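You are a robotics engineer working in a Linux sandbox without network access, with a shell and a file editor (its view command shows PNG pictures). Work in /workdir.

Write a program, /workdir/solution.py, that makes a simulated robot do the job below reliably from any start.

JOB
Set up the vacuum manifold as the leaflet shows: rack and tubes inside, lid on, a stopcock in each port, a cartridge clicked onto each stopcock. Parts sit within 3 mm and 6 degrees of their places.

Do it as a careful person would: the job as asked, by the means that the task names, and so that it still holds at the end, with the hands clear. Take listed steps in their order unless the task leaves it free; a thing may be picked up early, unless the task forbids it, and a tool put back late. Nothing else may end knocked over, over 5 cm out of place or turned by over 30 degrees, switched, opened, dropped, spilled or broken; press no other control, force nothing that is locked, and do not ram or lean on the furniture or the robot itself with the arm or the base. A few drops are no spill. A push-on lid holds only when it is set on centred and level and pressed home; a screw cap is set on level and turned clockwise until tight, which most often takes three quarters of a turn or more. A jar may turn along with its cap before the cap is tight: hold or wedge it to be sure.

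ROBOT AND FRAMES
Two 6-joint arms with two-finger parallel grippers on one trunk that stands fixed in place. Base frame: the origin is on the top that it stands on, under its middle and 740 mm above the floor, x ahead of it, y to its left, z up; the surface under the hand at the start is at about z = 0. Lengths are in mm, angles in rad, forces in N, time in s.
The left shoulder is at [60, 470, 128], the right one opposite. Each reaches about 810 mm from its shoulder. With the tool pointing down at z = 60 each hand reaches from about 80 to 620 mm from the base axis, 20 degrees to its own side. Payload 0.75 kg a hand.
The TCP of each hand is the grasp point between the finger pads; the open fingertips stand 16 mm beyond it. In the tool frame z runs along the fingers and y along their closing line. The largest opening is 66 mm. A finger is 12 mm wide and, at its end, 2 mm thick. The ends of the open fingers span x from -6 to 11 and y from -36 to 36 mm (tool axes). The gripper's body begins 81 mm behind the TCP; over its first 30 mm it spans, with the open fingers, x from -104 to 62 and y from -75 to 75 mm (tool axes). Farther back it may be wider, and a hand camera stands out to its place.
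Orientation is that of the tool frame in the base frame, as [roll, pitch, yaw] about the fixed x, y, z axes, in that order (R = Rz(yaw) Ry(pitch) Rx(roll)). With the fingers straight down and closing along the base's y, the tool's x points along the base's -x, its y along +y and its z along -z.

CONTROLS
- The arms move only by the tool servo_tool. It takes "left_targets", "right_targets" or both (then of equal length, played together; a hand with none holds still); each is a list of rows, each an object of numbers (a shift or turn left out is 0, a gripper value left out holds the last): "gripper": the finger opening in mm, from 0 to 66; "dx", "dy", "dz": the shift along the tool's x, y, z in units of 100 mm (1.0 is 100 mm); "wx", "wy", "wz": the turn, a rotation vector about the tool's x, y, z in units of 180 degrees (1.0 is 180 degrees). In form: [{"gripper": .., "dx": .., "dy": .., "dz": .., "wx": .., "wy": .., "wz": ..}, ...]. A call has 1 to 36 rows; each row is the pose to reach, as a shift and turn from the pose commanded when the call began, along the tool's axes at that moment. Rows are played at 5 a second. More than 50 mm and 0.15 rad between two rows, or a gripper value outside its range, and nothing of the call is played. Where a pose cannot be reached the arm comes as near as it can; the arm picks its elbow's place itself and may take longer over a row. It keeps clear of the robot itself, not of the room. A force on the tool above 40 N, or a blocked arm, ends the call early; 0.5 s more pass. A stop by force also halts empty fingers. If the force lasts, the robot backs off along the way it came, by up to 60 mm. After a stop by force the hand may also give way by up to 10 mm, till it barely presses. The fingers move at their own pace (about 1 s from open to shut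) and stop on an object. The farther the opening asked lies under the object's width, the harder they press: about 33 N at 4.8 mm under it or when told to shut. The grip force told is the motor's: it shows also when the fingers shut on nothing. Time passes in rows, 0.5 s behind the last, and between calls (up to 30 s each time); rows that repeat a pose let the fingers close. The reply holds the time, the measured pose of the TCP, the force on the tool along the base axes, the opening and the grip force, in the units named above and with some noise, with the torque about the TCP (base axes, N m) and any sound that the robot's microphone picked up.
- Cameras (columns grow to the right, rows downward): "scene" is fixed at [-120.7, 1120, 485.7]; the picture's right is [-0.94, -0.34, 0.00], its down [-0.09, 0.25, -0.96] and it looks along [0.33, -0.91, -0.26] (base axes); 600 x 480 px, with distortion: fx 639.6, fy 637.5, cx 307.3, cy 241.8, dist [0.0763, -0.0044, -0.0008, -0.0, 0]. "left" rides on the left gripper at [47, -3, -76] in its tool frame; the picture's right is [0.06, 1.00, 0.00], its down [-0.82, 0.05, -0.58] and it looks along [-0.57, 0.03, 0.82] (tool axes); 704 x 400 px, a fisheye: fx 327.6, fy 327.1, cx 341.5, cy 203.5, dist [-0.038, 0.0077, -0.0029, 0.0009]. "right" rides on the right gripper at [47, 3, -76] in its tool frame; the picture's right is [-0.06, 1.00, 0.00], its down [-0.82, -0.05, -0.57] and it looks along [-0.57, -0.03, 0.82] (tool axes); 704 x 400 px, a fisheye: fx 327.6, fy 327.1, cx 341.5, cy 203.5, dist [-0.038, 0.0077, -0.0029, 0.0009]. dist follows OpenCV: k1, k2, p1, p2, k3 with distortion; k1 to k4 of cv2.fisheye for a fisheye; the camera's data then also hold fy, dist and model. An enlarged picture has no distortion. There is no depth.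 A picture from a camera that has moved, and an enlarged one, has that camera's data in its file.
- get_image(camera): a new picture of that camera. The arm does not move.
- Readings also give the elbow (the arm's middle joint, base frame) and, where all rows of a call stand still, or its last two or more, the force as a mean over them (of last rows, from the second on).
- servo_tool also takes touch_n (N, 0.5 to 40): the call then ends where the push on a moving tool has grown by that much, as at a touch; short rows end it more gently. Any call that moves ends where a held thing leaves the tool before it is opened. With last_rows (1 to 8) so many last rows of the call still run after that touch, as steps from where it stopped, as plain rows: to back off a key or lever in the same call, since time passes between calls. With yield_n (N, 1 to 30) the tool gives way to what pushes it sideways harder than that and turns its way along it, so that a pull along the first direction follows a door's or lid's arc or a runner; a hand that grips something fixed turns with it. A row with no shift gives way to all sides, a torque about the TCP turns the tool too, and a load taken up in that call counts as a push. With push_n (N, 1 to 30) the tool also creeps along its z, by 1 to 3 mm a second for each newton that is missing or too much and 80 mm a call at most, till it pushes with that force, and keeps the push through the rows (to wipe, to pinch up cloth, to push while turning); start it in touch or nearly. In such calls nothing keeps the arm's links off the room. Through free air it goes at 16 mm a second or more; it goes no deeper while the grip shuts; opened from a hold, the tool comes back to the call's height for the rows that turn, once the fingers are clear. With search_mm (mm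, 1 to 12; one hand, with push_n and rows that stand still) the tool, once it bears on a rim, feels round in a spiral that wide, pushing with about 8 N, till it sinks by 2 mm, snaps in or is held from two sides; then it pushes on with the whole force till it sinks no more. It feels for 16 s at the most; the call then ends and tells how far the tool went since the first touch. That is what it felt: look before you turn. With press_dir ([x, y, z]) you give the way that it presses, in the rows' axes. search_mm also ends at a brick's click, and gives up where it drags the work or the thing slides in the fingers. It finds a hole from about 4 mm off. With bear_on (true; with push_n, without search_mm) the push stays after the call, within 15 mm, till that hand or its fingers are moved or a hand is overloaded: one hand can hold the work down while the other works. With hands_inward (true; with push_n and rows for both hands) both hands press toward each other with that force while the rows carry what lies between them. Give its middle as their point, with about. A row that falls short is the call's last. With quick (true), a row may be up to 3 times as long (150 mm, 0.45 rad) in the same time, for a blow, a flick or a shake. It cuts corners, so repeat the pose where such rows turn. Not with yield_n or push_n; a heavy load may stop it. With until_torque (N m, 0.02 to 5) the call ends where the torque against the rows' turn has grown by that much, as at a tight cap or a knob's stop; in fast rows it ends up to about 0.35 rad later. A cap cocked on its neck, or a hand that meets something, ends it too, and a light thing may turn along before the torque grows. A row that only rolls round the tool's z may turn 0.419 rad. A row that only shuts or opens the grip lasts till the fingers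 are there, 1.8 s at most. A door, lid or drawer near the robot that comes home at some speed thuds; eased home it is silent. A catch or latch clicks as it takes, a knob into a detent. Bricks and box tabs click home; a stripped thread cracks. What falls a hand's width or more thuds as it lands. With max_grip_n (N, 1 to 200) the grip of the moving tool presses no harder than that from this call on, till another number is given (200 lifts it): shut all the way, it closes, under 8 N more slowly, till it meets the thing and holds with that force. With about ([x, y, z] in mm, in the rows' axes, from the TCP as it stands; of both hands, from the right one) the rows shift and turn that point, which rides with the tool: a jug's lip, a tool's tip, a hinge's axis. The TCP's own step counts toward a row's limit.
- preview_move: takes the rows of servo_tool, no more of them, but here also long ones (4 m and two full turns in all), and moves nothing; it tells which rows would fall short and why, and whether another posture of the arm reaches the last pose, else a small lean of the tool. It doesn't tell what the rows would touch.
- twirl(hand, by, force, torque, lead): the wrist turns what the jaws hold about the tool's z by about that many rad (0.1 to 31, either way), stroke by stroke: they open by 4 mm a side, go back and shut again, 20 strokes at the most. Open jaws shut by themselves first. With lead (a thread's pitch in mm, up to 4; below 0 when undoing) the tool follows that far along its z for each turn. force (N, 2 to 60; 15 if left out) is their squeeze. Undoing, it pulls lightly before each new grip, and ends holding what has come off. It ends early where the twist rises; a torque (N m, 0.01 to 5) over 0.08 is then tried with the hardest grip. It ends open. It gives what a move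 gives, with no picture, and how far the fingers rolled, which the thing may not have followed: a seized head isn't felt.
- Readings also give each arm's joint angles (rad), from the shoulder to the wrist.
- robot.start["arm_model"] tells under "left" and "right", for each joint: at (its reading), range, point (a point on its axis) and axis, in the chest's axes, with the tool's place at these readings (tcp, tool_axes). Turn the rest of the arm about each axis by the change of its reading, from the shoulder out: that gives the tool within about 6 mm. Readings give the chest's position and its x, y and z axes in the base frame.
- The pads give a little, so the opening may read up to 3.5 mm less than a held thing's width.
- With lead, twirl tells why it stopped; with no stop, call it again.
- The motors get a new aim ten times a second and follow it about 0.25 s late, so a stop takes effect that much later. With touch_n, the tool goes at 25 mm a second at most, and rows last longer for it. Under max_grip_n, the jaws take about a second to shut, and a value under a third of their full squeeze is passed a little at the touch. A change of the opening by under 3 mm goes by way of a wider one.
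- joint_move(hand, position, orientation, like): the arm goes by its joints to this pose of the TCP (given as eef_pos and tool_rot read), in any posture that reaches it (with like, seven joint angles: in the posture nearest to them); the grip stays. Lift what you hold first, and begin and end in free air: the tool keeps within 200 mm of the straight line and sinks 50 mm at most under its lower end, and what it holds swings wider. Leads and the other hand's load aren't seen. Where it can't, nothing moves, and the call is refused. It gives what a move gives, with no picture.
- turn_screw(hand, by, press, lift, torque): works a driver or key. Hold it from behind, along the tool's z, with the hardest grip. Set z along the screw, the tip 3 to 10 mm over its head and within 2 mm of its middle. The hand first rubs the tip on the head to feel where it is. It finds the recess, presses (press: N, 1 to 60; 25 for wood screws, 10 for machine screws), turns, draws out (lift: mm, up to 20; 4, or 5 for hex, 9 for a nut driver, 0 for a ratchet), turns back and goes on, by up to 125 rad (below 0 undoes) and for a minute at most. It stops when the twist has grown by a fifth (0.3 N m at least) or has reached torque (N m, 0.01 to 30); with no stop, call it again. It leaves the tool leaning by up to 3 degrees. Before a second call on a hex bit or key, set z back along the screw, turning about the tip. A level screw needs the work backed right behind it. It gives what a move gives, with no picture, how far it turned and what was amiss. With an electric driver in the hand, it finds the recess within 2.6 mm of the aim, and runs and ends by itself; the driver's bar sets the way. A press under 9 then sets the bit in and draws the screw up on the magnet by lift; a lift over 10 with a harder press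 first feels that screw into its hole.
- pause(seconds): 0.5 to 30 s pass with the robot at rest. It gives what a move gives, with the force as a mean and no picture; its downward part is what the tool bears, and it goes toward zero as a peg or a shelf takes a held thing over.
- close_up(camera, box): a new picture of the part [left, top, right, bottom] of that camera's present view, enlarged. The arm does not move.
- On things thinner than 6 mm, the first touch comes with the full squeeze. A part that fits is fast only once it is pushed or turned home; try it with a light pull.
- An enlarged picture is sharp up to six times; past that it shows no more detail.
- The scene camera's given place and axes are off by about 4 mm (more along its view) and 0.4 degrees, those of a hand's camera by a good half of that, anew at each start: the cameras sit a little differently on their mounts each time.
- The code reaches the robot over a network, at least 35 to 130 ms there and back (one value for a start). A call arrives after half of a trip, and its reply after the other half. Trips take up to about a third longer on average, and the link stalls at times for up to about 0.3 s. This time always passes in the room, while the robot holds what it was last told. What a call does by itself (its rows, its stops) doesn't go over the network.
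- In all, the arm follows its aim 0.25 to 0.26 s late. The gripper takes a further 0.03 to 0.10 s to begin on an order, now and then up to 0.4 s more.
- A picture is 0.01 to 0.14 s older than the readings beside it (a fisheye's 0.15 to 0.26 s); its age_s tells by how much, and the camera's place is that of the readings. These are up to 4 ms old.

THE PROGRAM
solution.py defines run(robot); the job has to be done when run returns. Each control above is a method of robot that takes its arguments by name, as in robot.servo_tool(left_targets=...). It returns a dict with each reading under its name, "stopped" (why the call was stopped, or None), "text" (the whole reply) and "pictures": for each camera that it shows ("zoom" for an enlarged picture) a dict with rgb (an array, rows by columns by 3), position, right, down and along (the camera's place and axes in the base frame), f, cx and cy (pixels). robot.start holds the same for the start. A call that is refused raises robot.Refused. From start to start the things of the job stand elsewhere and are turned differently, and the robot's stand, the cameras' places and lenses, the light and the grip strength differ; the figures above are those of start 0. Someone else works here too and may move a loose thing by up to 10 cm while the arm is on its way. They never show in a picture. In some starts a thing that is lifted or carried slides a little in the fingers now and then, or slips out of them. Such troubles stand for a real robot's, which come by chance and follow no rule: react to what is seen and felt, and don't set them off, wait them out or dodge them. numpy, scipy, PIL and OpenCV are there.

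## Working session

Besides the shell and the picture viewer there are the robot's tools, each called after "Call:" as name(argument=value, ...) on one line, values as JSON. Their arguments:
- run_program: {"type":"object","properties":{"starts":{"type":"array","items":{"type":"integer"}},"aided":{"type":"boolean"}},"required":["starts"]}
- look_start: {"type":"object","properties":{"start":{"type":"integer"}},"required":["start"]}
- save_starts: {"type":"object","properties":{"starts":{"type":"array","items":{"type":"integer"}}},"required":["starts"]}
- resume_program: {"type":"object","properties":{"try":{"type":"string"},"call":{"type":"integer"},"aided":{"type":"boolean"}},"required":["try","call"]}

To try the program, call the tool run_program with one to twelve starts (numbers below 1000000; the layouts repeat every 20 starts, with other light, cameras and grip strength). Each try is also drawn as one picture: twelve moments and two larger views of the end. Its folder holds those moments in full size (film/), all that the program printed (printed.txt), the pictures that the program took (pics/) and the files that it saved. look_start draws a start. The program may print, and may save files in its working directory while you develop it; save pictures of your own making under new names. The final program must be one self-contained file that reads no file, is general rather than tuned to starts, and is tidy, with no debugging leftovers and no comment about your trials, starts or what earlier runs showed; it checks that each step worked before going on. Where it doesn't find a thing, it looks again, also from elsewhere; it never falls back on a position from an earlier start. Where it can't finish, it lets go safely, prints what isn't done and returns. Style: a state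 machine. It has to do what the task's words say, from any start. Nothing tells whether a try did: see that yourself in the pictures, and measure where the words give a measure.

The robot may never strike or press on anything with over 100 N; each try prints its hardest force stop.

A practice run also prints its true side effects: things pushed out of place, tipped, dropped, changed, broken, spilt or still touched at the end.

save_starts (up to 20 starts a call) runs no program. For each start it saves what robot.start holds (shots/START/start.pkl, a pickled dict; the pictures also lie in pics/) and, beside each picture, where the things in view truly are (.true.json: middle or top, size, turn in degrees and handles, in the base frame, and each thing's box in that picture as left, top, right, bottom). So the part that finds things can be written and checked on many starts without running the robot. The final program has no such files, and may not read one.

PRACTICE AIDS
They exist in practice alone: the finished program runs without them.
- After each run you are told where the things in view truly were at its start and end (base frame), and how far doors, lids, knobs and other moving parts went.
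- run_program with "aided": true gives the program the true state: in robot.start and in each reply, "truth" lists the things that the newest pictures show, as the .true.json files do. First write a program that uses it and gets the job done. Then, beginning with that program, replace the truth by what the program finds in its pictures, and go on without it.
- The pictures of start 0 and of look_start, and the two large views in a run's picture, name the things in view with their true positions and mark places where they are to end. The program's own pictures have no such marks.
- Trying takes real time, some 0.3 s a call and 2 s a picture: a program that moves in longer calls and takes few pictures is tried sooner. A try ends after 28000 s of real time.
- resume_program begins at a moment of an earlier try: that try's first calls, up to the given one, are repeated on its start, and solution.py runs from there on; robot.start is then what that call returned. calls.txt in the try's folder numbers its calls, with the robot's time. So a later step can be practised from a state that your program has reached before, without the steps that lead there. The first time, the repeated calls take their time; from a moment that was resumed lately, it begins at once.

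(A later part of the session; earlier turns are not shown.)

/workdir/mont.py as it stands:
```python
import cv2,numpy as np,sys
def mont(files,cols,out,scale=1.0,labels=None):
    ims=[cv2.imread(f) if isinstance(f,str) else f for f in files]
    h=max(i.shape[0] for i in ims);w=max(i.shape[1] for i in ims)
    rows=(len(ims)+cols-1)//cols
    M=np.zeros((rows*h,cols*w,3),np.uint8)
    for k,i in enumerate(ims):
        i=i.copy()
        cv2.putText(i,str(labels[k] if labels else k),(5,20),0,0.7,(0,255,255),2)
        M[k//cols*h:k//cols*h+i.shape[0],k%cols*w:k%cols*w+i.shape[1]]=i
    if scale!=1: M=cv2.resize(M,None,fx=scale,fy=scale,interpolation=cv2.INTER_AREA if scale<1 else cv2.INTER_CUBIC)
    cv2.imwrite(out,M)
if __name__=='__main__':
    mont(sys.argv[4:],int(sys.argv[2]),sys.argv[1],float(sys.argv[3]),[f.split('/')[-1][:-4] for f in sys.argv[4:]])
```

```bash
cd /workdir; ls -R runs/003_start4 | head -80; head -c 3500 runs/003_start4/printed.txt; cat runs/003_start4/calls.txt; grep -n "'position'" runs/003_start4/printed.txt | tail -3 | cut -c1-600
```

```text
runs/003_start4:
calls.txt
film
film.png
pics
printed.txt
solution.py

runs/003_start4/film:
00_0s.png
01_0s.png
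02_0s.png
03_0s.png
04_0s.png
05_0s.png
06_4s.png
07_4s.png
08_4s.png
09_4s.png
10_4s.png
11_4s.png

runs/003_start4/pics:
000_left.json
000_left.png
000_right.json
000_right.png
000_scene.json
000_scene.png
001_zoom.json
001_zoom.png
002_zoom.json
002_zoom.png
003_zoom.json
003_zoom.png
004_zoom.json
004_zoom.png
005_zoom.json
005_zoom.png
006_zoom.json
006_zoom.png
007_zoom.json
007_zoom.png
008_zoom.json
008_zoom.png
009_zoom.json
009_zoom.png
010_zoom.json
010_zoom.png
011_zoom.json
011_zoom.png
012_left.json
012_left.png
013_zoom.json
013_zoom.png
[ { "name": "vacuum tank", "centre": [ 333.0, 7.0, 61.0 ], "size": [ 224.0, 112.0, 121.0 ], "yaw": -173.0, "tilt": 0, "foot_top_z": [ 0.0, 121.0 ] }, { "name": "collection rack", "centre": [ 181.0, 258.0, 52.0 ], "size": [ 198.0, 66.0, 96.0 ], "yaw": -96.0, "tilt": 0, "foot_top_z": [ 4.0, 100.0 ] }, { "name": "collection tube", "centre": [ 302.0, 307.0, 49.0 ], "size": [ 16.0, 16.0, 90.0 ], "yaw": -96.0, "tilt": 0, "foot_top_z": [ 4.0, 94.0 ] }, { "name": "collection tube", "centre": [ 295.0, 245.0, 49.0 ], "size": [ 16.0, 16.0, 90.0 ], "yaw": -96.0, "tilt": 0, "foot_top_z": [ 4.0, 94.0 ] }, { "name": "collection tube", "centre": [ 288.0, 183.0, 49.0 ], "size": [ 16.0, 16.0, 90.0 ], "yaw": -96.0, "tilt": 0, "foot_top_z": [ 4.0, 94.0 ] }, { "name": "collection tube", "centre": [ 387.0, 297.0, 49.0 ], "size": [ 16.0, 16.0, 90.0 ], "yaw": -96.0, "tilt": 0, "foot_top_z": [ 4.0, 94.0 ] }, { "name": "collection tube", "centre": [ 380.0, 236.0, 49.0 ], "size": [ 16.0, 16.0, 90.0 ], "yaw": -96.0, "tilt": 0, "foot_top_z": [ 4.0, 94.0 ] }, { "name": "collection tube", "centre": [ 373.0, 174.0, 49.0 ], "size": [ 16.0, 16.0, 90.0 ], "yaw": -96.0, "tilt": 0, "foot_top_z": [ 4.0, 94.0 ] }, { "name": "manifold lid", "centre": [ 245.0, -280.0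, 24.0 ], "size": [ 224.0, 92.0, 40.0 ], "yaw": -90.0, "tilt": 0, "foot_top_z": [ 4.0, 44.0 ] }, { "name": "stopcock", "centre": [ 120.0, -135.0, 19.0 ], "size": [ 12.0, 20.0, 37.0 ], "yaw": -70.0, "tilt": 0, "foot_top_z": [ 0.0, 37.0 ] }, { "name": "stopcock", "centre": [ 531.0, -397.0, 12.0 ], "size": [ 12.0, 20.0, 37.0 ], "yaw": 85.0, "tilt": 122, "foot_top_z": [ -7.0, 30.0 ] }, { "name": "stopcock", "centre": [ 411.0, -96.0, 19.0 ], "size": [ 12.0, 20.0, 37.0 ], "yaw": -167.0, "tilt": 0, "foot_top_z": [ 0.0, 37.0 ] }, { "name": "stopcock", "centre": [ 487.0, -26.0, 19.0 ], "size": [ 12.0, 20.0, 37.0 ], "yaw": -56.0, "tilt": 0, "foot_top_z": [ 0.0, 37.0 ] }, { "name": "stopcock", "centre": [ 406.0, -301.0, 23.0 ], "size": [ 12.0, 20.0, 37.0 ], "yaw": -155.0, "tilt": 0, "foot_top_z": [ 4.0, 41.0 ] }, { "name": "stopcock", "centre": [ 322.0, -156.0, 19.0 ], "size": [ 12.0, 20.0, 37.0 ], "yaw": -50.0, "tilt": 0, "foot_top_z": [ 0.0, 37.0 ] }, { "name": "extraction cartridge", "centre": [ 405.0, -242.0, 12.0 ], "size": [ 20.0, 20.0, 74.0 ], "yaw": -23.0, "tilt": 88, "foot_top_z": [ -1.0, 26.0 ] } ]
/workdir/runs/003_start4 2
2.02 times; it has an f, cx and cy of its own {'position': array([ -13.8,    2.9, 1100.5]), 'right': array([-0.1867, -0.9824,  0.    ]), 'down': array([-0.9406,  0.1788, -0.2887]), 'along': array([ 0.2836, -0.0539, -0.9574]), 'f': 1290.4, 'cx': 453.5, 'cy': 488.4, 'age_s': 0.106, 'rgb': (479, 600, 3)}
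4.19 times; it has an f, cx and cy of its own {'position': array([ -13.8,    2.9, 1100.5]), 'right': array([-0.1867, -0.9824,  0.    ]), 'down': array([-0.9406,  0.1788, -0.2887]), 'along': array([ 0.2836, -0.0539, -0.9574]), 'f': 2679.0, 'cx': 919.7, 'cy': 1014.0, 'age_s': 0.123, 'rgb': (479, 600, 3)}
4.02 times; it has an f, cx and cy of its own {'position': array([ -13.8,    2.9, 1100.5]), 'right': array([-0.1867, -0.9824,  0.    ]), 'down': array([-0.9406,  0.1788, -0.2887]), 'along': array([ 0.2836, -0.0539, -0.9574]), 'f': 2570.4, 'cx': 348.9, 'cy': 972.9, 'age_s': 0.117, 'rgb': (479, 600, 3)}
4.33 times; it has an f, cx and cy of its own {'position': array([ -13.8,    2.9, 1100.5]), 'right': array([-0.1867, -0.9824,  0.    ]), 'down': array([-0.9406,  0.1788, -0.2887]), 'along': array([ 0.281 0.1 s close_up
2 0.3 s close_up
3 0.4 s close_up
4 0.6 s close_up
5 0.7 s close_up
6 0.9 s close_up
7 1.0 s close_up
8 1.2 s close_up
9 1.3 s close_up
10 1.5 s close_up
11 1.6 s close_up
12 1.8 s get_image
13 1.9 s close_up
14 2.8 s servo_tool
15 3.9 s pause
16 4.0 s preview_move
12:3.59 times; it has an f, cx and cy of its own {'position': array([ -13.8,    2.9, 1100.5]), 'right': array([-0.1867, -0.9824,  0.    ]), 'down': array([-0.9406,  0.1788, -0.2887]), 'along': array([ 0.2836, -0.0539, -0.9574]), 'f': 2296.1, 'cx': 912.5, 'cy': 209.7, 'age_s': 0.127, 'rgb': (479, 600, 3)}
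13:5.97 times; it has an f, cx and cy of its own {'position': array([ -13.8,    2.9, 1100.5]), 'right': array([-0.1867, -0.9824,  0.    ]), 'down': array([-0.9406,  0.1788, -0.2887]), 'along': array([ 0.2836, -0.0539, -0.9574]), 'f': 3820.9, 'cx': -44.3, 'cy': -168.9, 'age_s': 0.11, 'rgb': (479, 600, 3)}
15:3.26 times; it has an f, cx and cy of its own {'position': array([240.1,  32.3, 330.2]), 'right': array([-0.053 ,  0.9984,  0.021 ]), 'down': array([0.8219, 0.0317, 0.5687]), 'along': array([ 0.5671,  0.0474, -0.8223]), 'f': 1068.3, 'cx': 319.7, 'cy': 455.7, 'age_s': 0.17, 'rgb': (704, 704, 3)}
```

View /workdir/runs/003_start4/film.png

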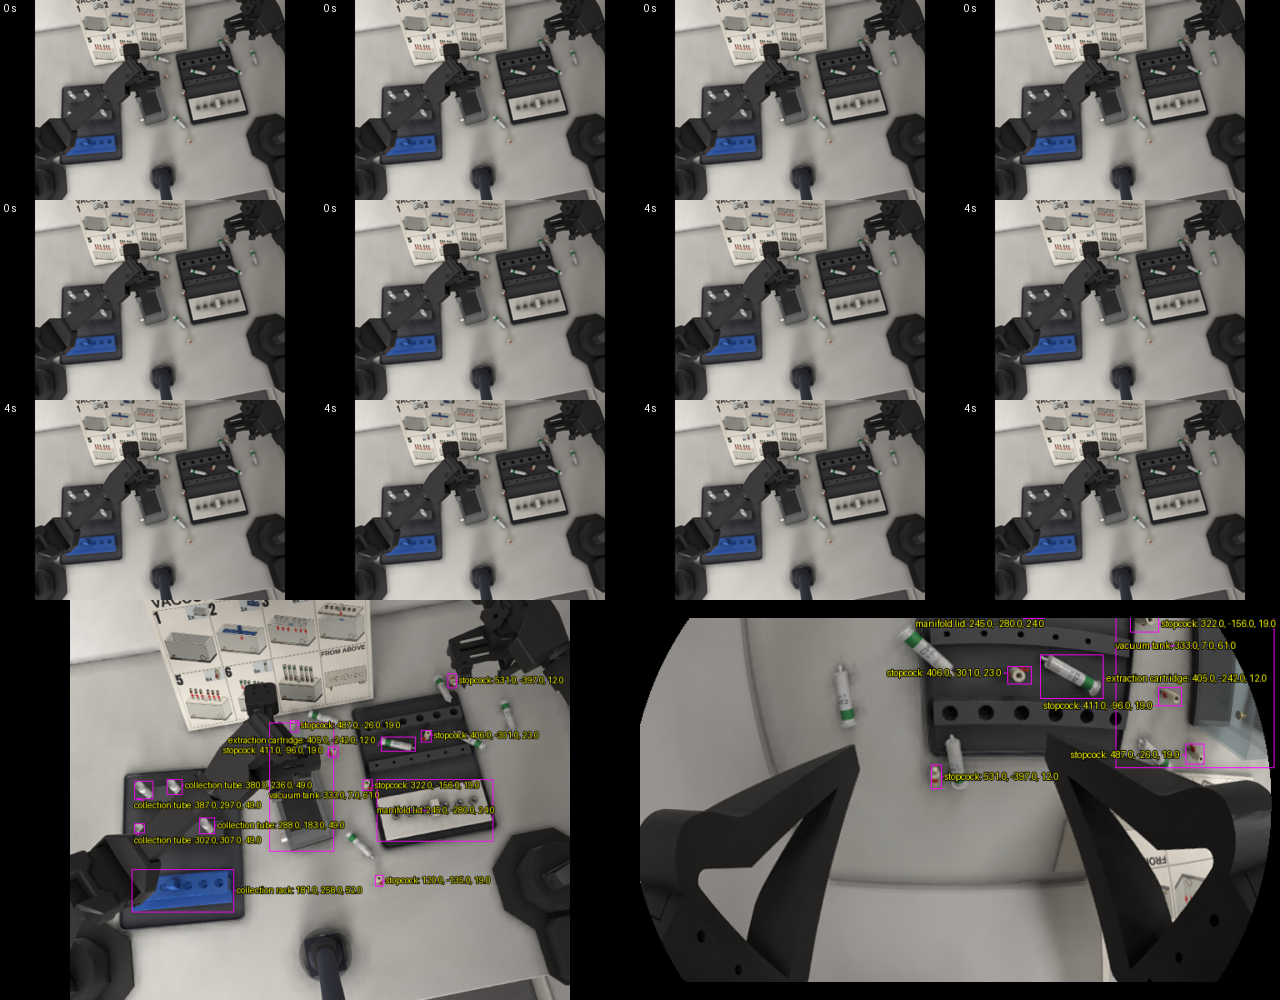

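```bash
cd /workdir; python3 mont.py v/a.png 3 1 runs/003_start4/pics/00[1-9]_zoom.png;  python3 mont.py v/b.png 3 1 runs/003_start4/pics/01[0-3]_zoom.png
```

```text
(no output)
```

View /workdir/v/a.png

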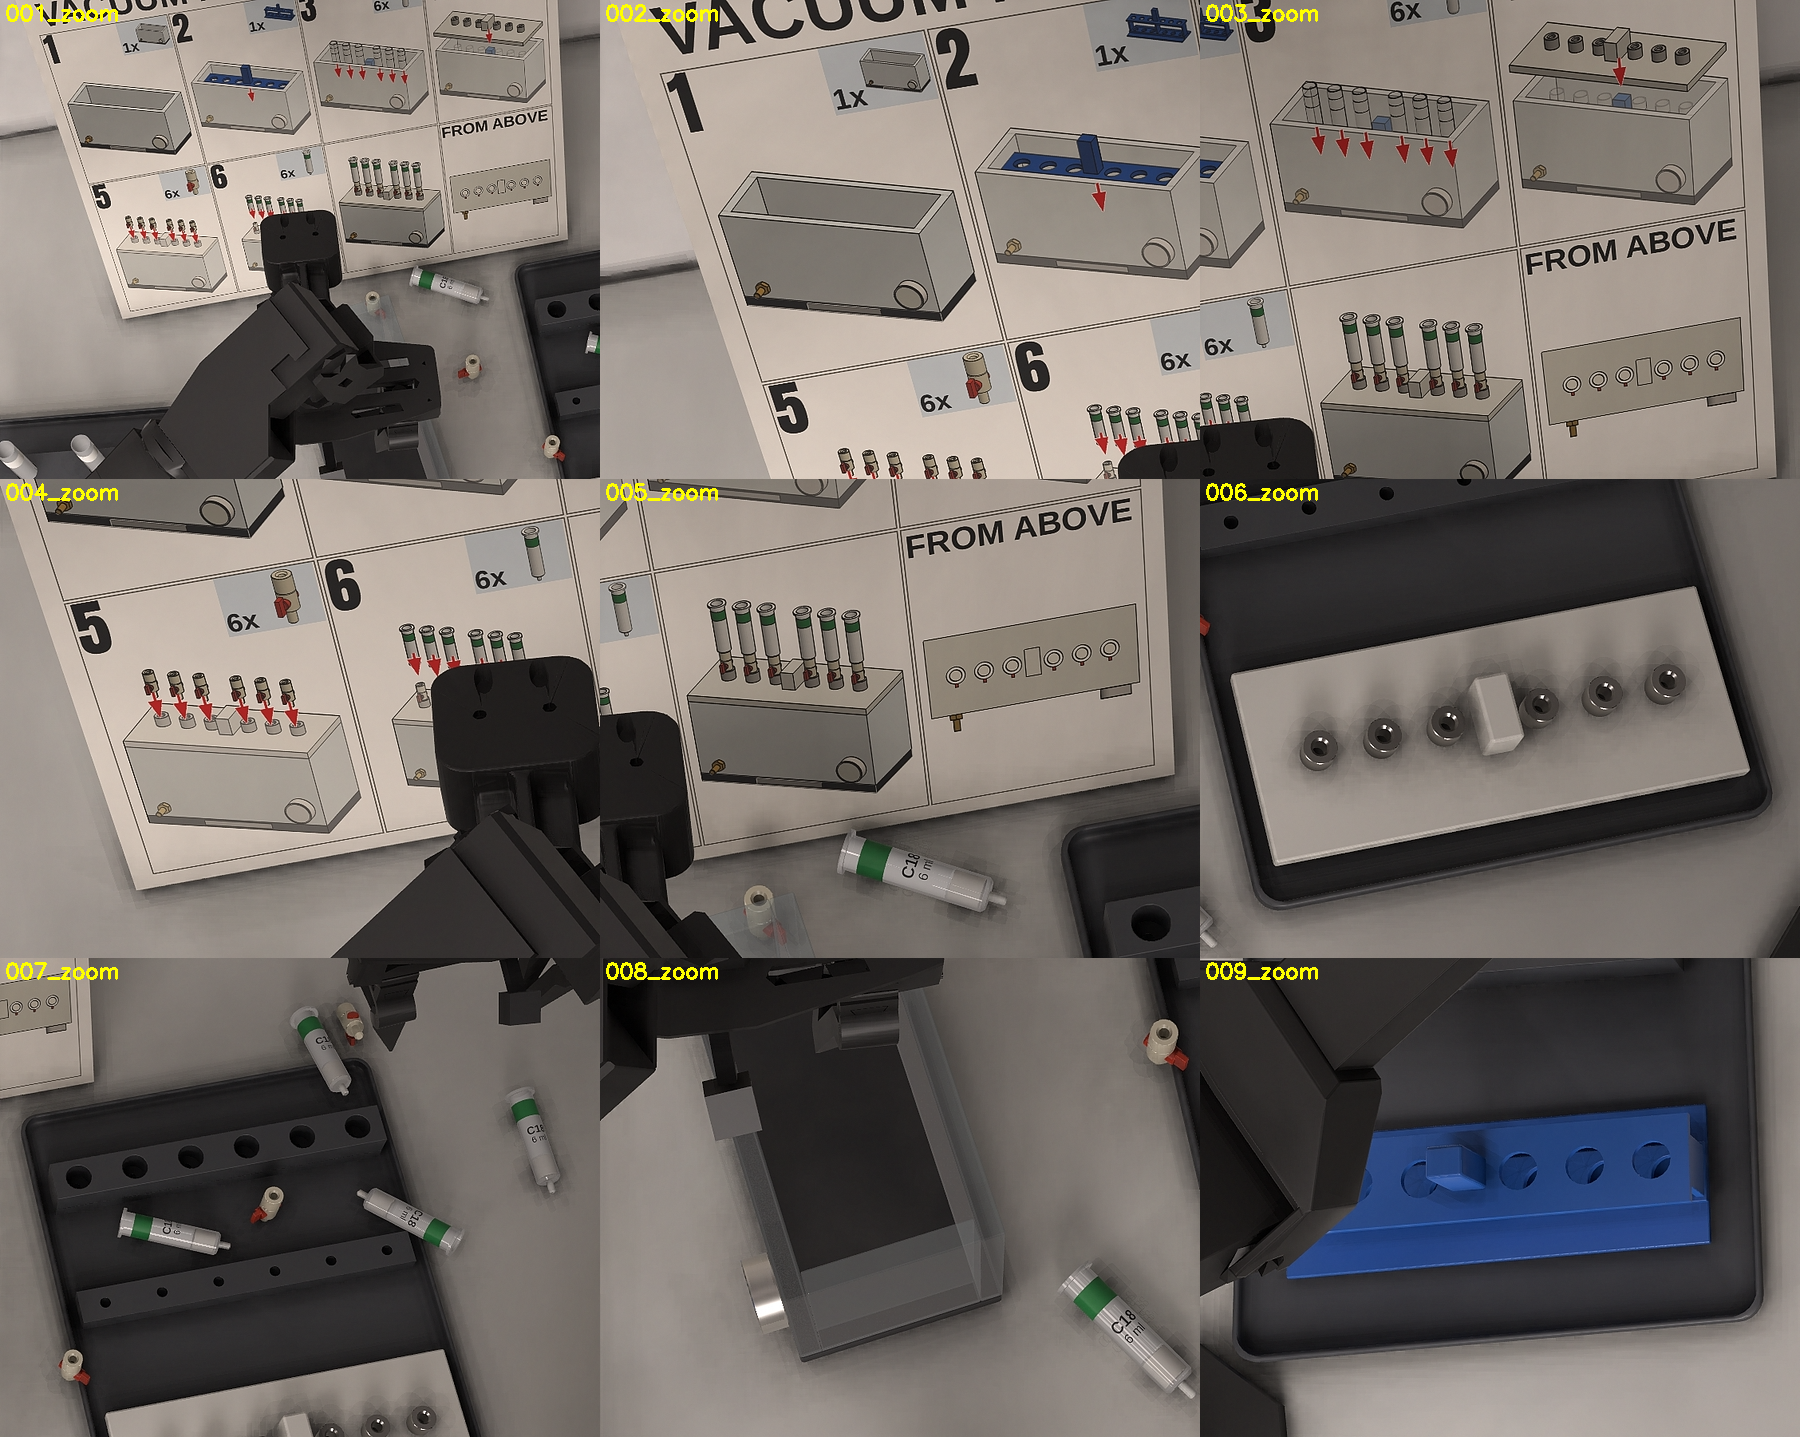

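View /workdir/v/b.png

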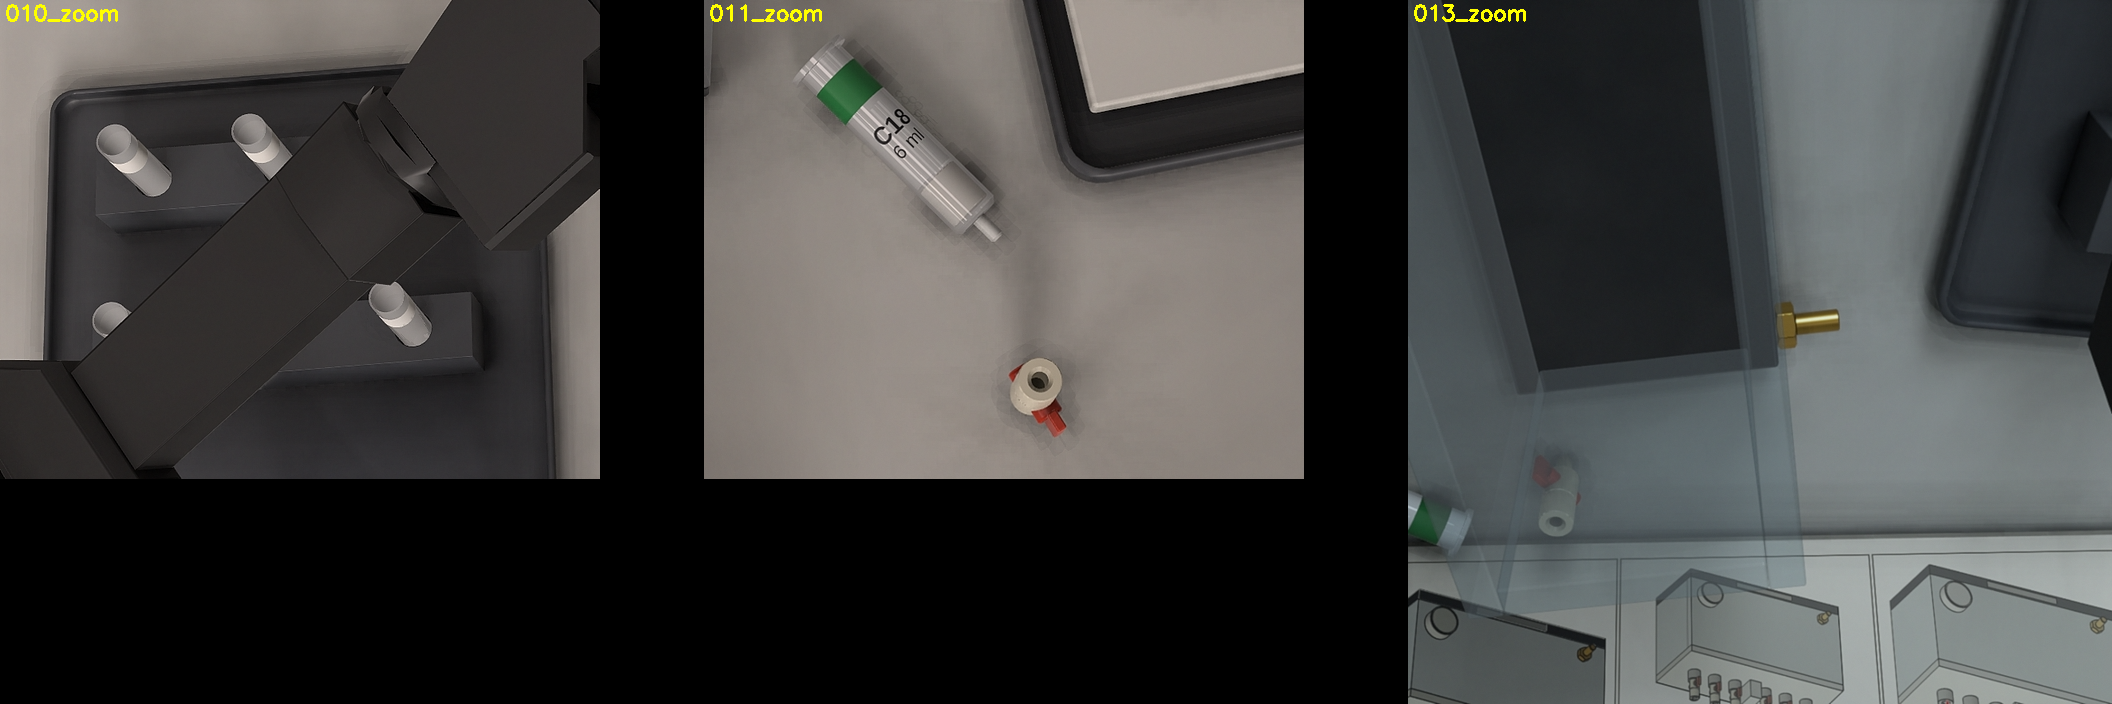

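```bash
cd /workdir; cat > an1.py <<'E'
import json,pickle,numpy as np,cv2
from scipy.optimize import least_squares
from scipy.spatial.transform import Rotation as Ro
np.set_printoptions(precision=1,suppress=True,linewidth=200)
def proj(P,c,R,p):
    q=(P-c)@R
    r=np.hypot(q[:,0],q[:,1]);th=np.arctan2(r,q[:,2]);k=p['dist']
    td=th*(1+k[0]*th**2+k[1]*th**4+k[2]*th**6+k[3]*th**8)
    return np.c_[p['f']*td*q[:,0]/r+p['cx'],p['fy']*td*q[:,1]/r+p['cy']]
S=np.array([[a,b,c] for a in(-.5,.5) for b in(-.5,.5) for c in(-.5,.5)])
for s in range(20):
    d=pickle.load(open(f'shots/{s}/start.pkl','rb'))
    for h in('left','right'):
        p=d['pictures'][h]
        T=[t for t in json.load(open(f'shots/{s}/pics/000_{h}.true.json'))['things'] if 'box' in t and t['tilt']==0]
        R0=np.c_[p['right'],p['down'],p['along']];c0=p['position']
        Rt=Ro.from_euler('xyz',d[h+'_tool_rot']).as_matrix();tp=np.array(d[h+'_eef_pos'])
        def res(x):
            dR=Ro.from_rotvec(x[3:]/57.3).as_matrix()
            o=[]
            for t in T:
                P=(S*t['size'])@Ro.from_euler('z',t['yaw'],degrees=True).as_matrix().T+t['centre']
                u=proj(P,tp+x[:3]+dR@(c0-tp),dR@R0,p)
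                o+=list(np.r_[u.min(0),u.max(0)]-t['box'])
            return np.array(o)
        if len(T)<4: continue
        r=least_squares(res,np.zeros(6),loss='soft_l1')
        print(s,h,len(T),'dp',r.x[:3],'drot',r.x[3:],'rms %.1f'%np.sqrt(np.mean(r.fun**2)),'init %.1f'%np.sqrt(np.mean(res(np.zeros(6))**2)),np.array(d[h+'_joint angles']).round(2))
E
python3 an1.py
```

```text
0 left 14 dp [12.3  4.9 -2.5] drot [0.5 2.6 4.1] rms 12.4 init 15.3 [1.  0.7 0.  0.5 0.  2.  0.9]
0 right 9 dp [-9.5  9.1 -1.7] drot [ 1.1 -3.2 -6.1] rms 12.9 init 25.2 [ 0.7 -0.   0.   1.5  0.   1.7  0.7]
1 left 10 dp [ 7.8 -2.   6.1] drot [-1.9  5.7 -0.3] rms 9.0 init 17.2 [1.1 0.6 0.  0.5 0.  2.  1.1]
1 right 14 dp [ 0.1  1.1 -4.5] drot [ 0.7 -0.6 -1. ] rms 11.9 init 12.6 [ 0.6 -0.1  0.   1.4  0.   1.9  0.6]
2 left 10 dp [30.2 12.8  3.6] drot [-1.5  8.7  1.9] rms 10.9 init 13.6 [ 0.  -0.3  0.   1.6 -0.   1.9 -0. ]
2 right 12 dp [ 29.4 -10.  -17.9] drot [ 2.2  5.6 -0. ] rms 13.1 init 14.0 [ 0.6 -0.2  0.   1.4  0.   1.9  0.6]
3 left 9 dp [30.9 -2.4  5. ] drot [-0.6  9.3  3.4] rms 9.7 init 12.8 [1.1 0.7 0.  0.4 0.  2.1 1.1]
3 right 10 dp [ 36.8 -16.4 -43.2] drot [ 4.1 11.  -0.6] rms 14.3 init 17.3 [0.7 0.  0.  1.4 0.  1.7 0.7]
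4 left 13 dp [ 7.2 -8.6 -1.1] drot [ 0.5 -0.5 -2.5] rms 9.0 init 14.1 [1.1 0.6 0.  0.6 0.  2.  1.1]
4 right 6 dp [ 19.1 -13.2 -23.4] drot [1.9 6.1 0.7] rms 19.5 init 21.8 [0.3 0.  0.  1.4 0.  1.7 0.3]
5 left 11 dp [3.7 9.2 1.4] drot [1.4 1.8 1.4] rms 9.4 init 12.1 [ 0.  -0.3  0.   1.6 -0.   1.9  0. ]
5 right 11 dp [ 20.6 -17.4 -23.1] drot [ 2.4  2.4 -0.5] rms 10.3 init 11.5 [ 0.1 -0.3  0.   1.5 -0.   2.   0.1]
6 left 7 dp [-5.6 45.9 32.8] drot [ 2.   2.4 -1. ] rms 13.1 init 17.0 [ 0.  -0.1  0.   1.6 -0.   1.6  0. ]
6 right 13 dp [12.2  1.4  4.5] drot [-1.3  1.2 -4.9] rms 12.9 init 22.7 [ 0.7 -0.1  0.   1.6  0.   1.7  0.7]
7 left 13 dp [ 8.7 11.5  8.7] drot [-1.   3.3 -1.7] rms 8.9 init 12.2 [ 0.  -0.   0.   1.4 -0.   1.8 -0. ]
7 right 13 dp [10.5  8.8 10.2] drot [-0.1  2.  -2. ] rms 13.9 init 17.3 [ 0.6 -0.2  0.   1.5 -0.   1.8  0.6]
8 left 10 dp [24.1 -2.3  8.7] drot [1.9 5.6 0.3] rms 10.3 init 11.1 [1.1 0.7 0.  0.4 0.  2.  1.1]
8 right 14 dp [ 19.4  -5.3 -10. ] drot [ 0.3 -0.1  2.6] rms 9.9 init 12.2 [ 0.6 -0.1  0.   1.5  0.   1.8  0.6]
9 left 12 dp [ 7.  15.3 26. ] drot [-1.1  4.2 -3.4] rms 9.7 init 17.9 [ 0.  -0.3  0.   1.6 -0.   1.9 -0. ]
9 right 13 dp [16.5 -1.4  2.8] drot [0.8 5.1 0.3] rms 14.2 init 15.8 [ 0.3 -0.2  0.   1.5  0.   1.9  0.3]
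10 left 10 dp [ 1.   2.2 14.2] drot [-2.4  5.2  3.3] rms 16.3 init 25.4 [-0.  -0.1  0.   1.6  0.   1.6 -0. ]
10 right 10 dp [ -0.4 -11.1  -8.5] drot [ 2.3 -2.5  0.3] rms 9.4 init 10.4 [ 0.5 -0.3  0.   1.8  0.   1.7  0.5]
11 left 12 dp [19.6  8.6  1.6] drot [2.  3.2 1.9] rms 10.5 init 15.8 [1.1 0.6 0.  0.6 0.  2.  1.1]
11 right 14 dp [24.  13.8  7. ] drot [-2.3  3.4 -1.2] rms 9.3 init 11.0 [ 0.6 -0.2  0.   1.4  0.   2.   0.6]
12 left 9 dp [ 2.  29.8 -0.1] drot [-1.4  2.4 -1.3] rms 14.3 init 17.2 [ 0.  -0.   0.   1.4 -0.   1.8  0. ]
12 right 14 dp [12.   4.2  4.2] drot [-0.6  4.8 -3.6] rms 11.5 init 16.8 [ 0.7 -0.1  0.   1.4 -0.   1.8  0.6]
13 left 12 dp [22.2  1.2  0.8] drot [1.1 6.  1.4] rms 9.8 init 10.9 [1.1 0.6 0.  0.6 0.  2.  1.1]
13 right 11 dp [42.1 -4.7 18.5] drot [0.8 7.2 5.5] rms 12.9 init 17.1 [ 0.3 -0.   0.   1.5 -0.   1.7  0.3]
14 left 11 dp [  1.1 -16.    2.4] drot [-2.4  4.6  2. ] rms 7.8 init 21.2 [1.1 0.6 0.  0.6 0.  2.  1.1]
14 right 10 dp [ 7.1 -3.1  0.8] drot [-0.3  2.2 -1.8] rms 19.7 init 21.0 [ 0.7 -0.   0.   1.5  0.   1.7  0.7]
15 left 8 dp [ 0.9 -4.8 -1.1] drot [-1.9  1.  -3.1] rms 14.9 init 19.1 [1.1 0.7 0.  0.3 0.  2.1 1.1]
15 right 13 dp [2.6 0.9 2.1] drot [1.5 1.8 1.3] rms 16.1 init 17.4 [ 0.6 -0.2  0.   1.6  0.   1.8  0.5]
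16 left 10 dp [31.7  0.6 20.6] drot [-2.4 10.  -3. ] rms 9.1 init 21.4 [-0.  -0.3  0.   1.6  0.   1.9 -0. ]
16 right 14 dp [6.8 3.1 3.8] drot [1.7 3.1 2.8] rms 12.4 init 17.0 [ 0.4 -0.3  0.   1.5  0.   1.9  0.4]
17 left 13 dp [-0.5  5.7 20.8] drot [-1.1  2.7 -1.6] rms 7.2 init 13.9 [-0.  -0.3  0.   1.6  0.   1.9 -0. ]
17 right 13 dp [17.6 -4.4 -2.4] drot [-2.2  1.8  1.3] rms 8.3 init 12.8 [ 0.6 -0.3  0.   1.3  0.   2.1  0.6]
18 left 10 dp [ 68.9  16.8 -65.8] drot [-2.2 19.9  0.7] rms 13.9 init 19.0 [ 0.  -0.   0.   1.4 -0.   1.8  0. ]
18 right 7 dp [18.5 -1.4  4.9] drot [-2.8  1.8 -1.2] rms 17.0 init 19.1 [ 0.2 -0.3  0.   1.6  0.   1.8  0.2]
19 left 13 dp [-0.3  8.6 14.5] drot [-0.1  0.8 -5.3] rms 11.6 init 18.6 [ 0.  -0.3  0.   1.6 -0.   1.9 -0. ]
19 right 13 dp [13.3 -3.9  4.7] drot [-2.7  3.5  2.1] rms 13.4 init 17.6 [ 0.8 -0.1  0.   1.3  0.   1.9  0.8]
```

```bash
cd /workdir; sed -i "s/and t\['tilt'\]==0\]/and t['tilt']==0 and t['size'][0]<30 and 5<t['box'][0] and t['box'][2]<680 and t['box'][1]>0]/; s/if len(T)<4/if len(T)<5/" an1.py; python3 an1.py
```

```text
0 left 9 dp [17.5  8.4 -2.5] drot [-0.2  3.8  4.2] rms 5.1 init 9.8 [1.  0.7 0.  0.5 0.  2.  0.9]
1 left 6 dp [22.5 -2.7  8.8] drot [-1.9  9.1  0. ] rms 8.1 init 16.5 [1.1 0.6 0.  0.5 0.  2.  1.1]
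1 right 6 dp [32.6 11.  24.9] drot [-1.7  5.6 -0.8] rms 3.8 init 5.6 [ 0.6 -0.1  0.   1.4  0.   1.9  0.6]
2 left 6 dp [-26.2  10.2  68.7] drot [4.8 0.4 1.9] rms 5.3 init 7.9 [ 0.  -0.3  0.   1.6 -0.   1.9 -0. ]
2 right 5 dp [18.4 47.2 79.7] drot [-8.9  5.7 -2. ] rms 3.4 init 5.1 [ 0.6 -0.2  0.   1.4  0.   1.9  0.6]
3 left 5 dp [31.3 -3.2 10.9] drot [-1.3  9.6  3.7] rms 6.6 init 12.2 [1.1 0.7 0.  0.4 0.  2.1 1.1]
4 left 9 dp [ 16.1 -11.7   1.4] drot [ 0.4  1.6 -2.1] rms 6.3 init 14.2 [1.1 0.6 0.  0.6 0.  2.  1.1]
5 left 8 dp [-5.   6.9 22.2] drot [3.7 0.4 1.5] rms 3.3 init 11.1 [ 0.  -0.3  0.   1.6 -0.   1.9  0. ]
6 left 5 dp [-20.9   7.2  83.6] drot [12.3 -1.2 -1.1] rms 5.6 init 17.4 [ 0.  -0.1  0.   1.6 -0.   1.6  0. ]
7 left 9 dp [-0.7  6.8 13.8] drot [ 0.2  0.6 -2.3] rms 3.3 init 7.4 [ 0.  -0.   0.   1.4 -0.   1.8 -0. ]
7 right 7 dp [22.1  6.1 18. ] drot [-0.5  4.1 -1.3] rms 4.7 init 8.0 [ 0.6 -0.2  0.   1.5 -0.   1.8  0.6]
8 left 6 dp [57.2 -0.6  9.2] drot [ 1.4 13.2  0.5] rms 8.8 init 10.3 [1.1 0.7 0.  0.4 0.  2.  1.1]
8 right 6 dp [57.4 -2.4  4.4] drot [-0.8  7.6  3.9] rms 5.2 init 9.4 [ 0.6 -0.1  0.   1.5  0.   1.8  0.6]
9 left 7 dp [-9.1  9.3 53.6] drot [ 2.1  1.6 -3.4] rms 3.8 init 13.9 [ 0.  -0.3  0.   1.6 -0.   1.9 -0. ]
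9 right 5 dp [17.9  0.2  8.6] drot [0.2 5.5 0.3] rms 2.5 init 7.4 [ 0.3 -0.2  0.   1.5  0.   1.9  0.3]
10 right 5 dp [ 5.6 11.1  2. ] drot [-1.3 -0.1 -1.3] rms 4.5 init 5.6 [ 0.5 -0.3  0.   1.8  0.   1.7  0.5]
11 left 8 dp [21.   8.6  3. ] drot [1.6 3.8 2. ] rms 9.4 init 14.0 [1.1 0.6 0.  0.6 0.  2.  1.1]
11 right 7 dp [50.3 27.2 28.1] drot [-5.1  8.1 -1.3] rms 3.4 init 6.6 [ 0.6 -0.2  0.   1.4  0.   2.   0.6]
12 right 7 dp [1.1 4.4 8. ] drot [-0.8  2.8 -3.6] rms 4.2 init 10.8 [ 0.7 -0.1  0.   1.4 -0.   1.8  0.6]
13 left 8 dp [12.4  9.4  1.3] drot [-0.4  3.8  1.1] rms 8.8 init 9.9 [1.1 0.6 0.  0.6 0.  2.  1.1]
14 left 8 dp [ -1.6 -20.9   2.3] drot [-2.1  4.   2.1] rms 5.9 init 21.3 [1.1 0.6 0.  0.6 0.  2.  1.1]
15 left 5 dp [20.  -9.7 10.2] drot [-2.1  6.9 -2.1] rms 5.4 init 15.6 [1.1 0.7 0.  0.3 0.  2.1 1.1]
15 right 7 dp [15.  24.4 31.1] drot [-2.9  5.8  0.3] rms 3.7 init 8.0 [ 0.6 -0.2  0.   1.6  0.   1.8  0.5]
16 left 6 dp [ 6.4  2.6 28.7] drot [-1.3  5.8 -3.1] rms 3.2 init 18.0 [-0.  -0.3  0.   1.6  0.   1.9 -0. ]
16 right 8 dp [21.6 10.3 17.6] drot [0.4 5.8 2.9] rms 3.3 init 12.7 [ 0.4 -0.3  0.   1.5  0.   1.9  0.4]
17 left 8 dp [-1.3  3.6 29.7] drot [ 0.1  2.3 -1.9] rms 3.8 init 10.7 [-0.  -0.3  0.   1.6  0.   1.9 -0. ]
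17 right 7 dp [20.2  2.9 10.1] drot [-3.6  2.6  1.2] rms 3.5 init 11.5 [ 0.6 -0.3  0.   1.3  0.   2.1  0.6]
18 right 5 dp [10.  -0.9  6.1] drot [-3.   0.4 -1.2] rms 2.0 init 11.5 [ 0.2 -0.3  0.   1.6  0.   1.8  0.2]
19 left 9 dp [ 1.8  4.8 22.7] drot [ 1.1  0.8 -5.7] rms 4.3 init 15.2 [ 0.  -0.3  0.   1.6 -0.   1.9 -0. ]
19 right 7 dp [20.9  7.6 14.9] drot [-4.5  5.2  2. ] rms 3.8 init 13.2 [ 0.8 -0.1  0.   1.3  0.   1.9  0.8]
```

```bash
cd /workdir; cat > lib.py <<'E'
import numpy as np, cv2, pickle, json, time
from scipy.spatial.transform import Rotation as Ro
np.set_printoptions(precision=2,suppress=True,linewidth=200)
def unit(v):
    v=np.asarray(v,float); return v/np.linalg.norm(v,axis=-1,keepdims=True)
def rv(v): return Ro.from_rotvec(v).as_matrix()
def logR(R): return Ro.from_matrix(R).as_rotvec()
def Rz(a): return rv([0,0,a])
def Ry(a): return rv([0,a,0])
def Rx(a): return rv([a,0,0])
def pose(R,p):
    T=np.eye(4);T[:3,:3]=R;T[:3,3]=p;return T
def inv(T): return pose(T[:3,:3].T,-T[:3,:3].T@T[:3,3])
def xf(T,P): return np.asarray(P,float)@T[:3,:3].T+T[:3,3]
def down(yaw=0,tilt=0):
    "yaw: heading of the hand (its -x), tilt>0: fingers point forward"
    return Rz(yaw)@Ry(-tilt)@np.diag([-1.,1,-1])
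SH={'left':np.array([60,470,128.]),'right':np.array([60,-470,128.])}
UP,FORE,HAND,OFF=305.94,300.,199.7,0.1974
def rdpose(r,h): return pose(Ro.from_euler('xyz',r[h+'_tool_rot']).as_matrix(),r[h+'_eef_pos'])
def rdq(r,h): return np.array(r[h+'_joint angles'])[[0,1,3,4,5,6]]
class Cam:
    def __init__(s,p):
        s.T=pose(Ro.from_matrix(np.c_[p['right'],p['down'],p['along']]).as_matrix(),p['position'])
        s.f=np.array([p['f'],p.get('fy',p['f'])]);s.c=np.array([p['cx'],p['cy']]);s.model=p.get('model');s.k=p.get('dist');s.rgb=p.get('rgb')
    def projc(s,q):
        if s.model=='fisheye':
            r=np.hypot(q[...,0],q[...,1])+1e-9;th=np.arctan2(r,q[...,2]);k=s.k
            td=th*(1+k[0]*th**2+k[1]*th**4+k[2]*th**6+k[3]*th**8)
            return q[...,:2]*(td/r)[...,None]*s.f+s.c
        u=q[...,:2]/q[...,2:]
        if s.model=='radial':
            k=s.k;x,y=u[...,0],u[...,1];r2=x*x+y*y;g=1+k[0]*r2+k[1]*r2**2+k[4]*r2**3
            u=np.stack([x*g+2*k[2]*x*y+k[3]*(r2+2*x*x),y*g+k[2]*(r2+2*y*y)+2*k[3]*x*y],-1)
        return u*s.f+s.c
    def proj(s,P): return s.projc(xf(inv(s.T),P))
    def rayc(s,uv):
        u=(np.asarray(uv,float)-s.c)/s.f
        if s.model=='fisheye':
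            td=np.linalg.norm(u,axis=-1)+1e-9;th=td.copy();k=s.k
            for _ in range(8): th=td/(1+k[0]*th**2+k[1]*th**4+k[2]*th**6+k[3]*th**8)
            return np.concatenate([u*(np.sin(th)/td)[...,None],np.cos(th)[...,None]],-1)
        if s.model=='radial':
            v=u.copy()
            for _ in range(8): v=v+u-(s.projc(np.concatenate([v,np.ones_like(v[...,:1])],-1))-s.c)/s.f
            u=v
        return unit(np.concatenate([u,np.ones_like(u[...,:1])],-1))
    def ray(s,uv): return s.rayc(uv)@s.T[:3,:3].T
    def onz(s,uv,z):
        d=s.ray(uv);return s.T[:3,3]+d*((z-s.T[2,3])/d[...,2:])
def loadcam(f):
    p=json.load(open(f[:-4]+'.json'));p['rgb']=cv2.imread(f)[...,::-1].copy();return Cam(p)
class Dev:
    def __init__(s,robot):
        s.r=robot;s.last=robot.start;s.cmd={h:rdpose(robot.start,h) for h in SH};s.log=[];s.n=0
    def rec(s,r,**k):
        if 'left_eef_pos' in r: s.last=r
        s.n+=1
        d={a:b for a,b in r.items() if a!='pictures'};d.update(k);d['n']=s.n;d['cmd']={h:s.cmd[h].copy() for h in SH};s.log.append(d);return r
    def meas(s,h): return rdpose(s.last,h)
    def go(s,h,T,step=40,grip=None,hold=0,**kw):
        A=s.cmd[h];D=inv(A)@T;w=logR(D[:3,:3])
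        n=int(max(np.linalg.norm(D[:3,3])/step,np.linalg.norm(w)/0.13))+1
        ts=list(np.arange(1,n+1)/n)+[1]*hold
        rows=[dict(zip(('dx','dy','dz','wx','wy','wz'),map(float,np.r_[D[:3,3]*t/100,w*t/np.pi]))) for t in ts]
        if grip is not None: rows[0]['gripper']=grip
        r=s.r.servo_tool(**{h+'_targets':rows},**kw);s.cmd[h]=T.copy()
        if r['stopped']: print('STOP',r['stopped'])
        return s.rec(r,hand=h)
    def img(s,c):
        r=s.rec(s.r.get_image(camera=c),cam=c);return Cam(r['pictures'][c])
    def zoom(s,c,box):
        r=s.rec(s.r.close_up(camera=c,box=[int(b) for b in box]),cam=c,box=box);return Cam(r['pictures']['zoom'])
    def save(s): pickle.dump(s.log,open('log.pkl','wb'))
E
cat > solution.py <<'E'
import sys; sys.path.insert(0,'/workdir')
from lib import *
def run(robot):
    d=Dev(robot)
    try: go(d)
    finally: d.save()
def show(d,h,tag=''):
    m=d.meas(h);c=d.cmd[h]
    print(tag,'t',d.last['time_s'],'cmd',c[:3,3],'err',m[:3,3]-c[:3,3],np.degrees(logR(m[:3,:3]@c[:3,:3].T)),'F',d.last[h+'_contact_force'],rdq(d.last,h))
def go(d):
    h='right'
    t=time.time()
    d.go(h,pose(down(0.8),[300,-200,200]));show(d,h)
    for k in range(3):
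        d.rec(d.r.pause(seconds=0.5));show(d,h,'p')
    for ax in range(3):
        for st in [1]*6+[-1]*8+[5,5,-5,-5,20,-20]:
            T=d.cmd[h].copy();T[ax,3]+=st;d.go(h,T);show(d,h,(ax,st))
    print('real',time.time()-t)
    for p,yaw,tilt in (([450,-100,200],0.8,0),([500,-400,100],0,0),([200,-300,150],1,0),([300,-100,200],1,0.8),([300,-100,200],0,0.8)):
        d.go(h,pose(down(yaw,tilt),p));show(d,h)
        d.rec(d.r.pause(seconds=1));show(d,h,'p')
    t=time.time()
    d.img('right');d.img('left');d.img('scene')
    print('real',time.time()-t, d.log[-1].get('truth'))
E
```

```text
(no output)
```

Call:
run_program(starts=[2], aided=true)

```text
start 2: the program ran to its end; ended at 74 s after 77 calls; force stops 0; side effects: none; picture: runs/004_start2/film.png
truly, at the start (base frame, mm): vacuum tank middle [190.0, -66.0, 61.0], turned -174.0 degrees; collection rack middle [250.0, 270.0, 52.0], turned -90.0 degrees; collection tube middle [365.0, 332.0, 49.0], turned -90.0 degrees; collection tube middle [365.0, 270.0, 49.0], turned -90.0 degrees; collection tube middle [365.0, 208.0, 49.0], turned -90.0 degrees; collection tube middle [450.0, 332.0, 49.0], turned -90.0 degrees; collection tube middle [450.0, 270.0, 49.0], turned -90.0 degrees; collection tube middle [450.0, 208.0, 49.0], turned -90.0 degrees; manifold lid middle [245.0, -280.0, 24.0], turned -90.0 degrees; stopcock middle [482.0, -42.0, 19.0], turned 29.0 degrees; stopcock middle [420.0, -30.0, 19.0], turned 145.0 degrees; stopcock middle [138.0, -303.0, 5.0], turned -85.0 degrees; stopcock middle [131.0, -284.0, 19.0], turned 72.0 degrees; stopcock middle [332.0, -249.0, 23.0], turned -17.0 degrees; stopcock middle [447.0, -467.0, 19.0], turned 56.0 degrees;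 extraction cartridge middle [416.0, 39.0, 9.0], turned -5.0 degrees
truly, at the end (base frame, mm): vacuum tank middle [190.0, -66.0, 61.0], turned -174.0 degrees; collection rack middle [250.0, 270.0, 52.0], turned -90.0 degrees; collection tube middle [365.0, 332.0, 49.0], turned -90.0 degrees; collection tube middle [365.0, 270.0, 49.0], turned -90.0 degrees; collection tube middle [365.0, 208.0, 49.0], turned -90.0 degrees; collection tube middle [450.0, 332.0, 49.0], turned -90.0 degrees; collection tube middle [450.0, 270.0, 49.0], turned -90.0 degrees; collection tube middle [450.0, 208.0, 49.0], turned -90.0 degrees; manifold lid middle [245.0, -280.0, 24.0], turned -90.0 degrees; stopcock middle [482.0, -42.0, 19.0], turned 29.0 degrees; stopcock middle [420.0, -30.0, 19.0], turned 145.0 degrees; stopcock middle [138.0, -303.0, 5.0], turned -85.0 degrees; stopcock middle [131.0, -284.0, 19.0], turned 72.0 degrees; stopcock middle [332.0, -249.0, 23.0], turned -17.0 degrees; stopcock middle [447.0, -467.0, 19.0], turned 56.0 degrees; extraction cartridge middle [416.0, 39.0, 9.0], turned -5.0 degrees
d [ 300. -100.  200.] err [ 0.2 -4.5 -2.7] [-0.82 -0.18  0.05] F [-0.4, -3.7, 0.0] [ 1.31  0.11  1.75 -0.85  1.2   1.59]
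p t 73.3 cmd [ 300. -100.  200.] err [ 0.4 -4.2 -2.8] [-0.86 -0.29 -0.17] F [-0.6, -2.4, -0.6] [ 1.31  0.11  1.74 -0.85  1.2   1.59]
real 5.091916561126709 [{'name': 'vacuum tank', 'centre': [190.0, -66.0, 61.0], 'size': [224.0, 112.0, 121.0], 'yaw': -174.0, 'tilt': 0, 'foot_top_z': [0.0, 121.0]}, {'name': 'collection rack', 'centre': [250.0, 270.0, 52.0], 'size': [198.0, 66.0, 96.0], 'yaw': -90.0, 'tilt': 0, 'foot_top_z': [4.0, 100.0]}, {'name': 'collection tube', 'centre': [365.0, 332.0, 49.0], 'size': [16.0, 16.0, 90.0], 'yaw': -90.0, 'tilt': 0, 'foot_top_z': [4.0, 94.0]}, {'name': 'collection tube', 'centre': [365.0, 270.0, 49.0], 'size': [16.0, 16.0, 90.0], 'yaw': -90.0, 'tilt': 0, 'foot_top_z': [4.0, 94.0]}, {'name': 'collection tube', 'centre': [365.0, 208.0, 49.0], 'size': [16.0, 16.0, 90.0], 'yaw': -90.0, 'tilt': 0, 'foot_top_z': [4.0, 94.0]}, {'name': 'collection tube', 'centre': [450.0, 332.0, 49.0], 'size': [16.0, 16.0, 90.0], 'yaw': -90.0, 'tilt': 0, 'foot_top_z': [4.0, 94.0]}, {'name': 'collection tube', 'centre': [450.0, 270.0, 49.0], 'size': [16.0, 16.0, 90.0], 'yaw': -90.0, 'tilt': 0, 'foot_top_z': [4.0, 94.0]}, {'name': 'collection tube', 'centre': [450.0, 208.0, 49.0], 'size': [16.0, 16.0, 90.0], 'yaw': -90.0, 'tilt': 0, 'foot_top_z': [4.0, 94.0]}, {'name': 'manifold lid', 'centre': [245.0, -280.0, 24.0], 'size': [224.0, 92.0, 40.0], 'yaw': -90.0, 'tilt': 0, 'foot_top_z': [4.0, 44.0]}, {'name': 'stopcock', 'centre': [482.0, -42.0, 19.0], 'size': [12.0, 20.0, 37.0], 'yaw': 29.0, 'tilt': 0, 'foot_top_z': [0.0, 37.0]}, {'name': 'stopcock', 'centre': [420.0, -30.0, 19.0], 'size': [12.0, 20.0, 37.0], 'yaw': 145.0, 'tilt': 0, 'foot_top_z': [0.0, 37.0]}, {'name': 'stopcock', 'centre': [138.0, -303.0, 5.0], 'size': [12.0, 20.0, 37.0], 'yaw': -85.0, 'tilt': 90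, 'foot_top_z': [-4.0, 14.0]}, {'name': 'stopcock', 'centre': [131.0, -284.0, 19.0], 'size': [12.0, 20.0, 37.0], 'yaw': 72.0, 'tilt': 0, 'foot_top_z': [0.0, 37.0]}, {'name': 'stopcock', 'centre': [332.0, -249.0, 23.0], 'size': [12.0, 20.0, 37.0], 'yaw': -17.0, 'tilt': 0, 'foot_top_z': [4.0, 41.0]}, {'name': 'stopcock', 'centre': [447.0, -467.0, 19.0], 'size': [12.0, 20.0, 37.0], 'yaw': 56.0, 'tilt': 0, 'foot_top_z': [0.0, 37.0]}, {'name': 'extraction cartridge', 'centre': [416.0, 39.0, 9.0], 'size': [20.0, 20.0, 74.0], 'yaw': -5.0, 'tilt': 88, 'foot_top_z': [-3.0, 20.0]}]
```

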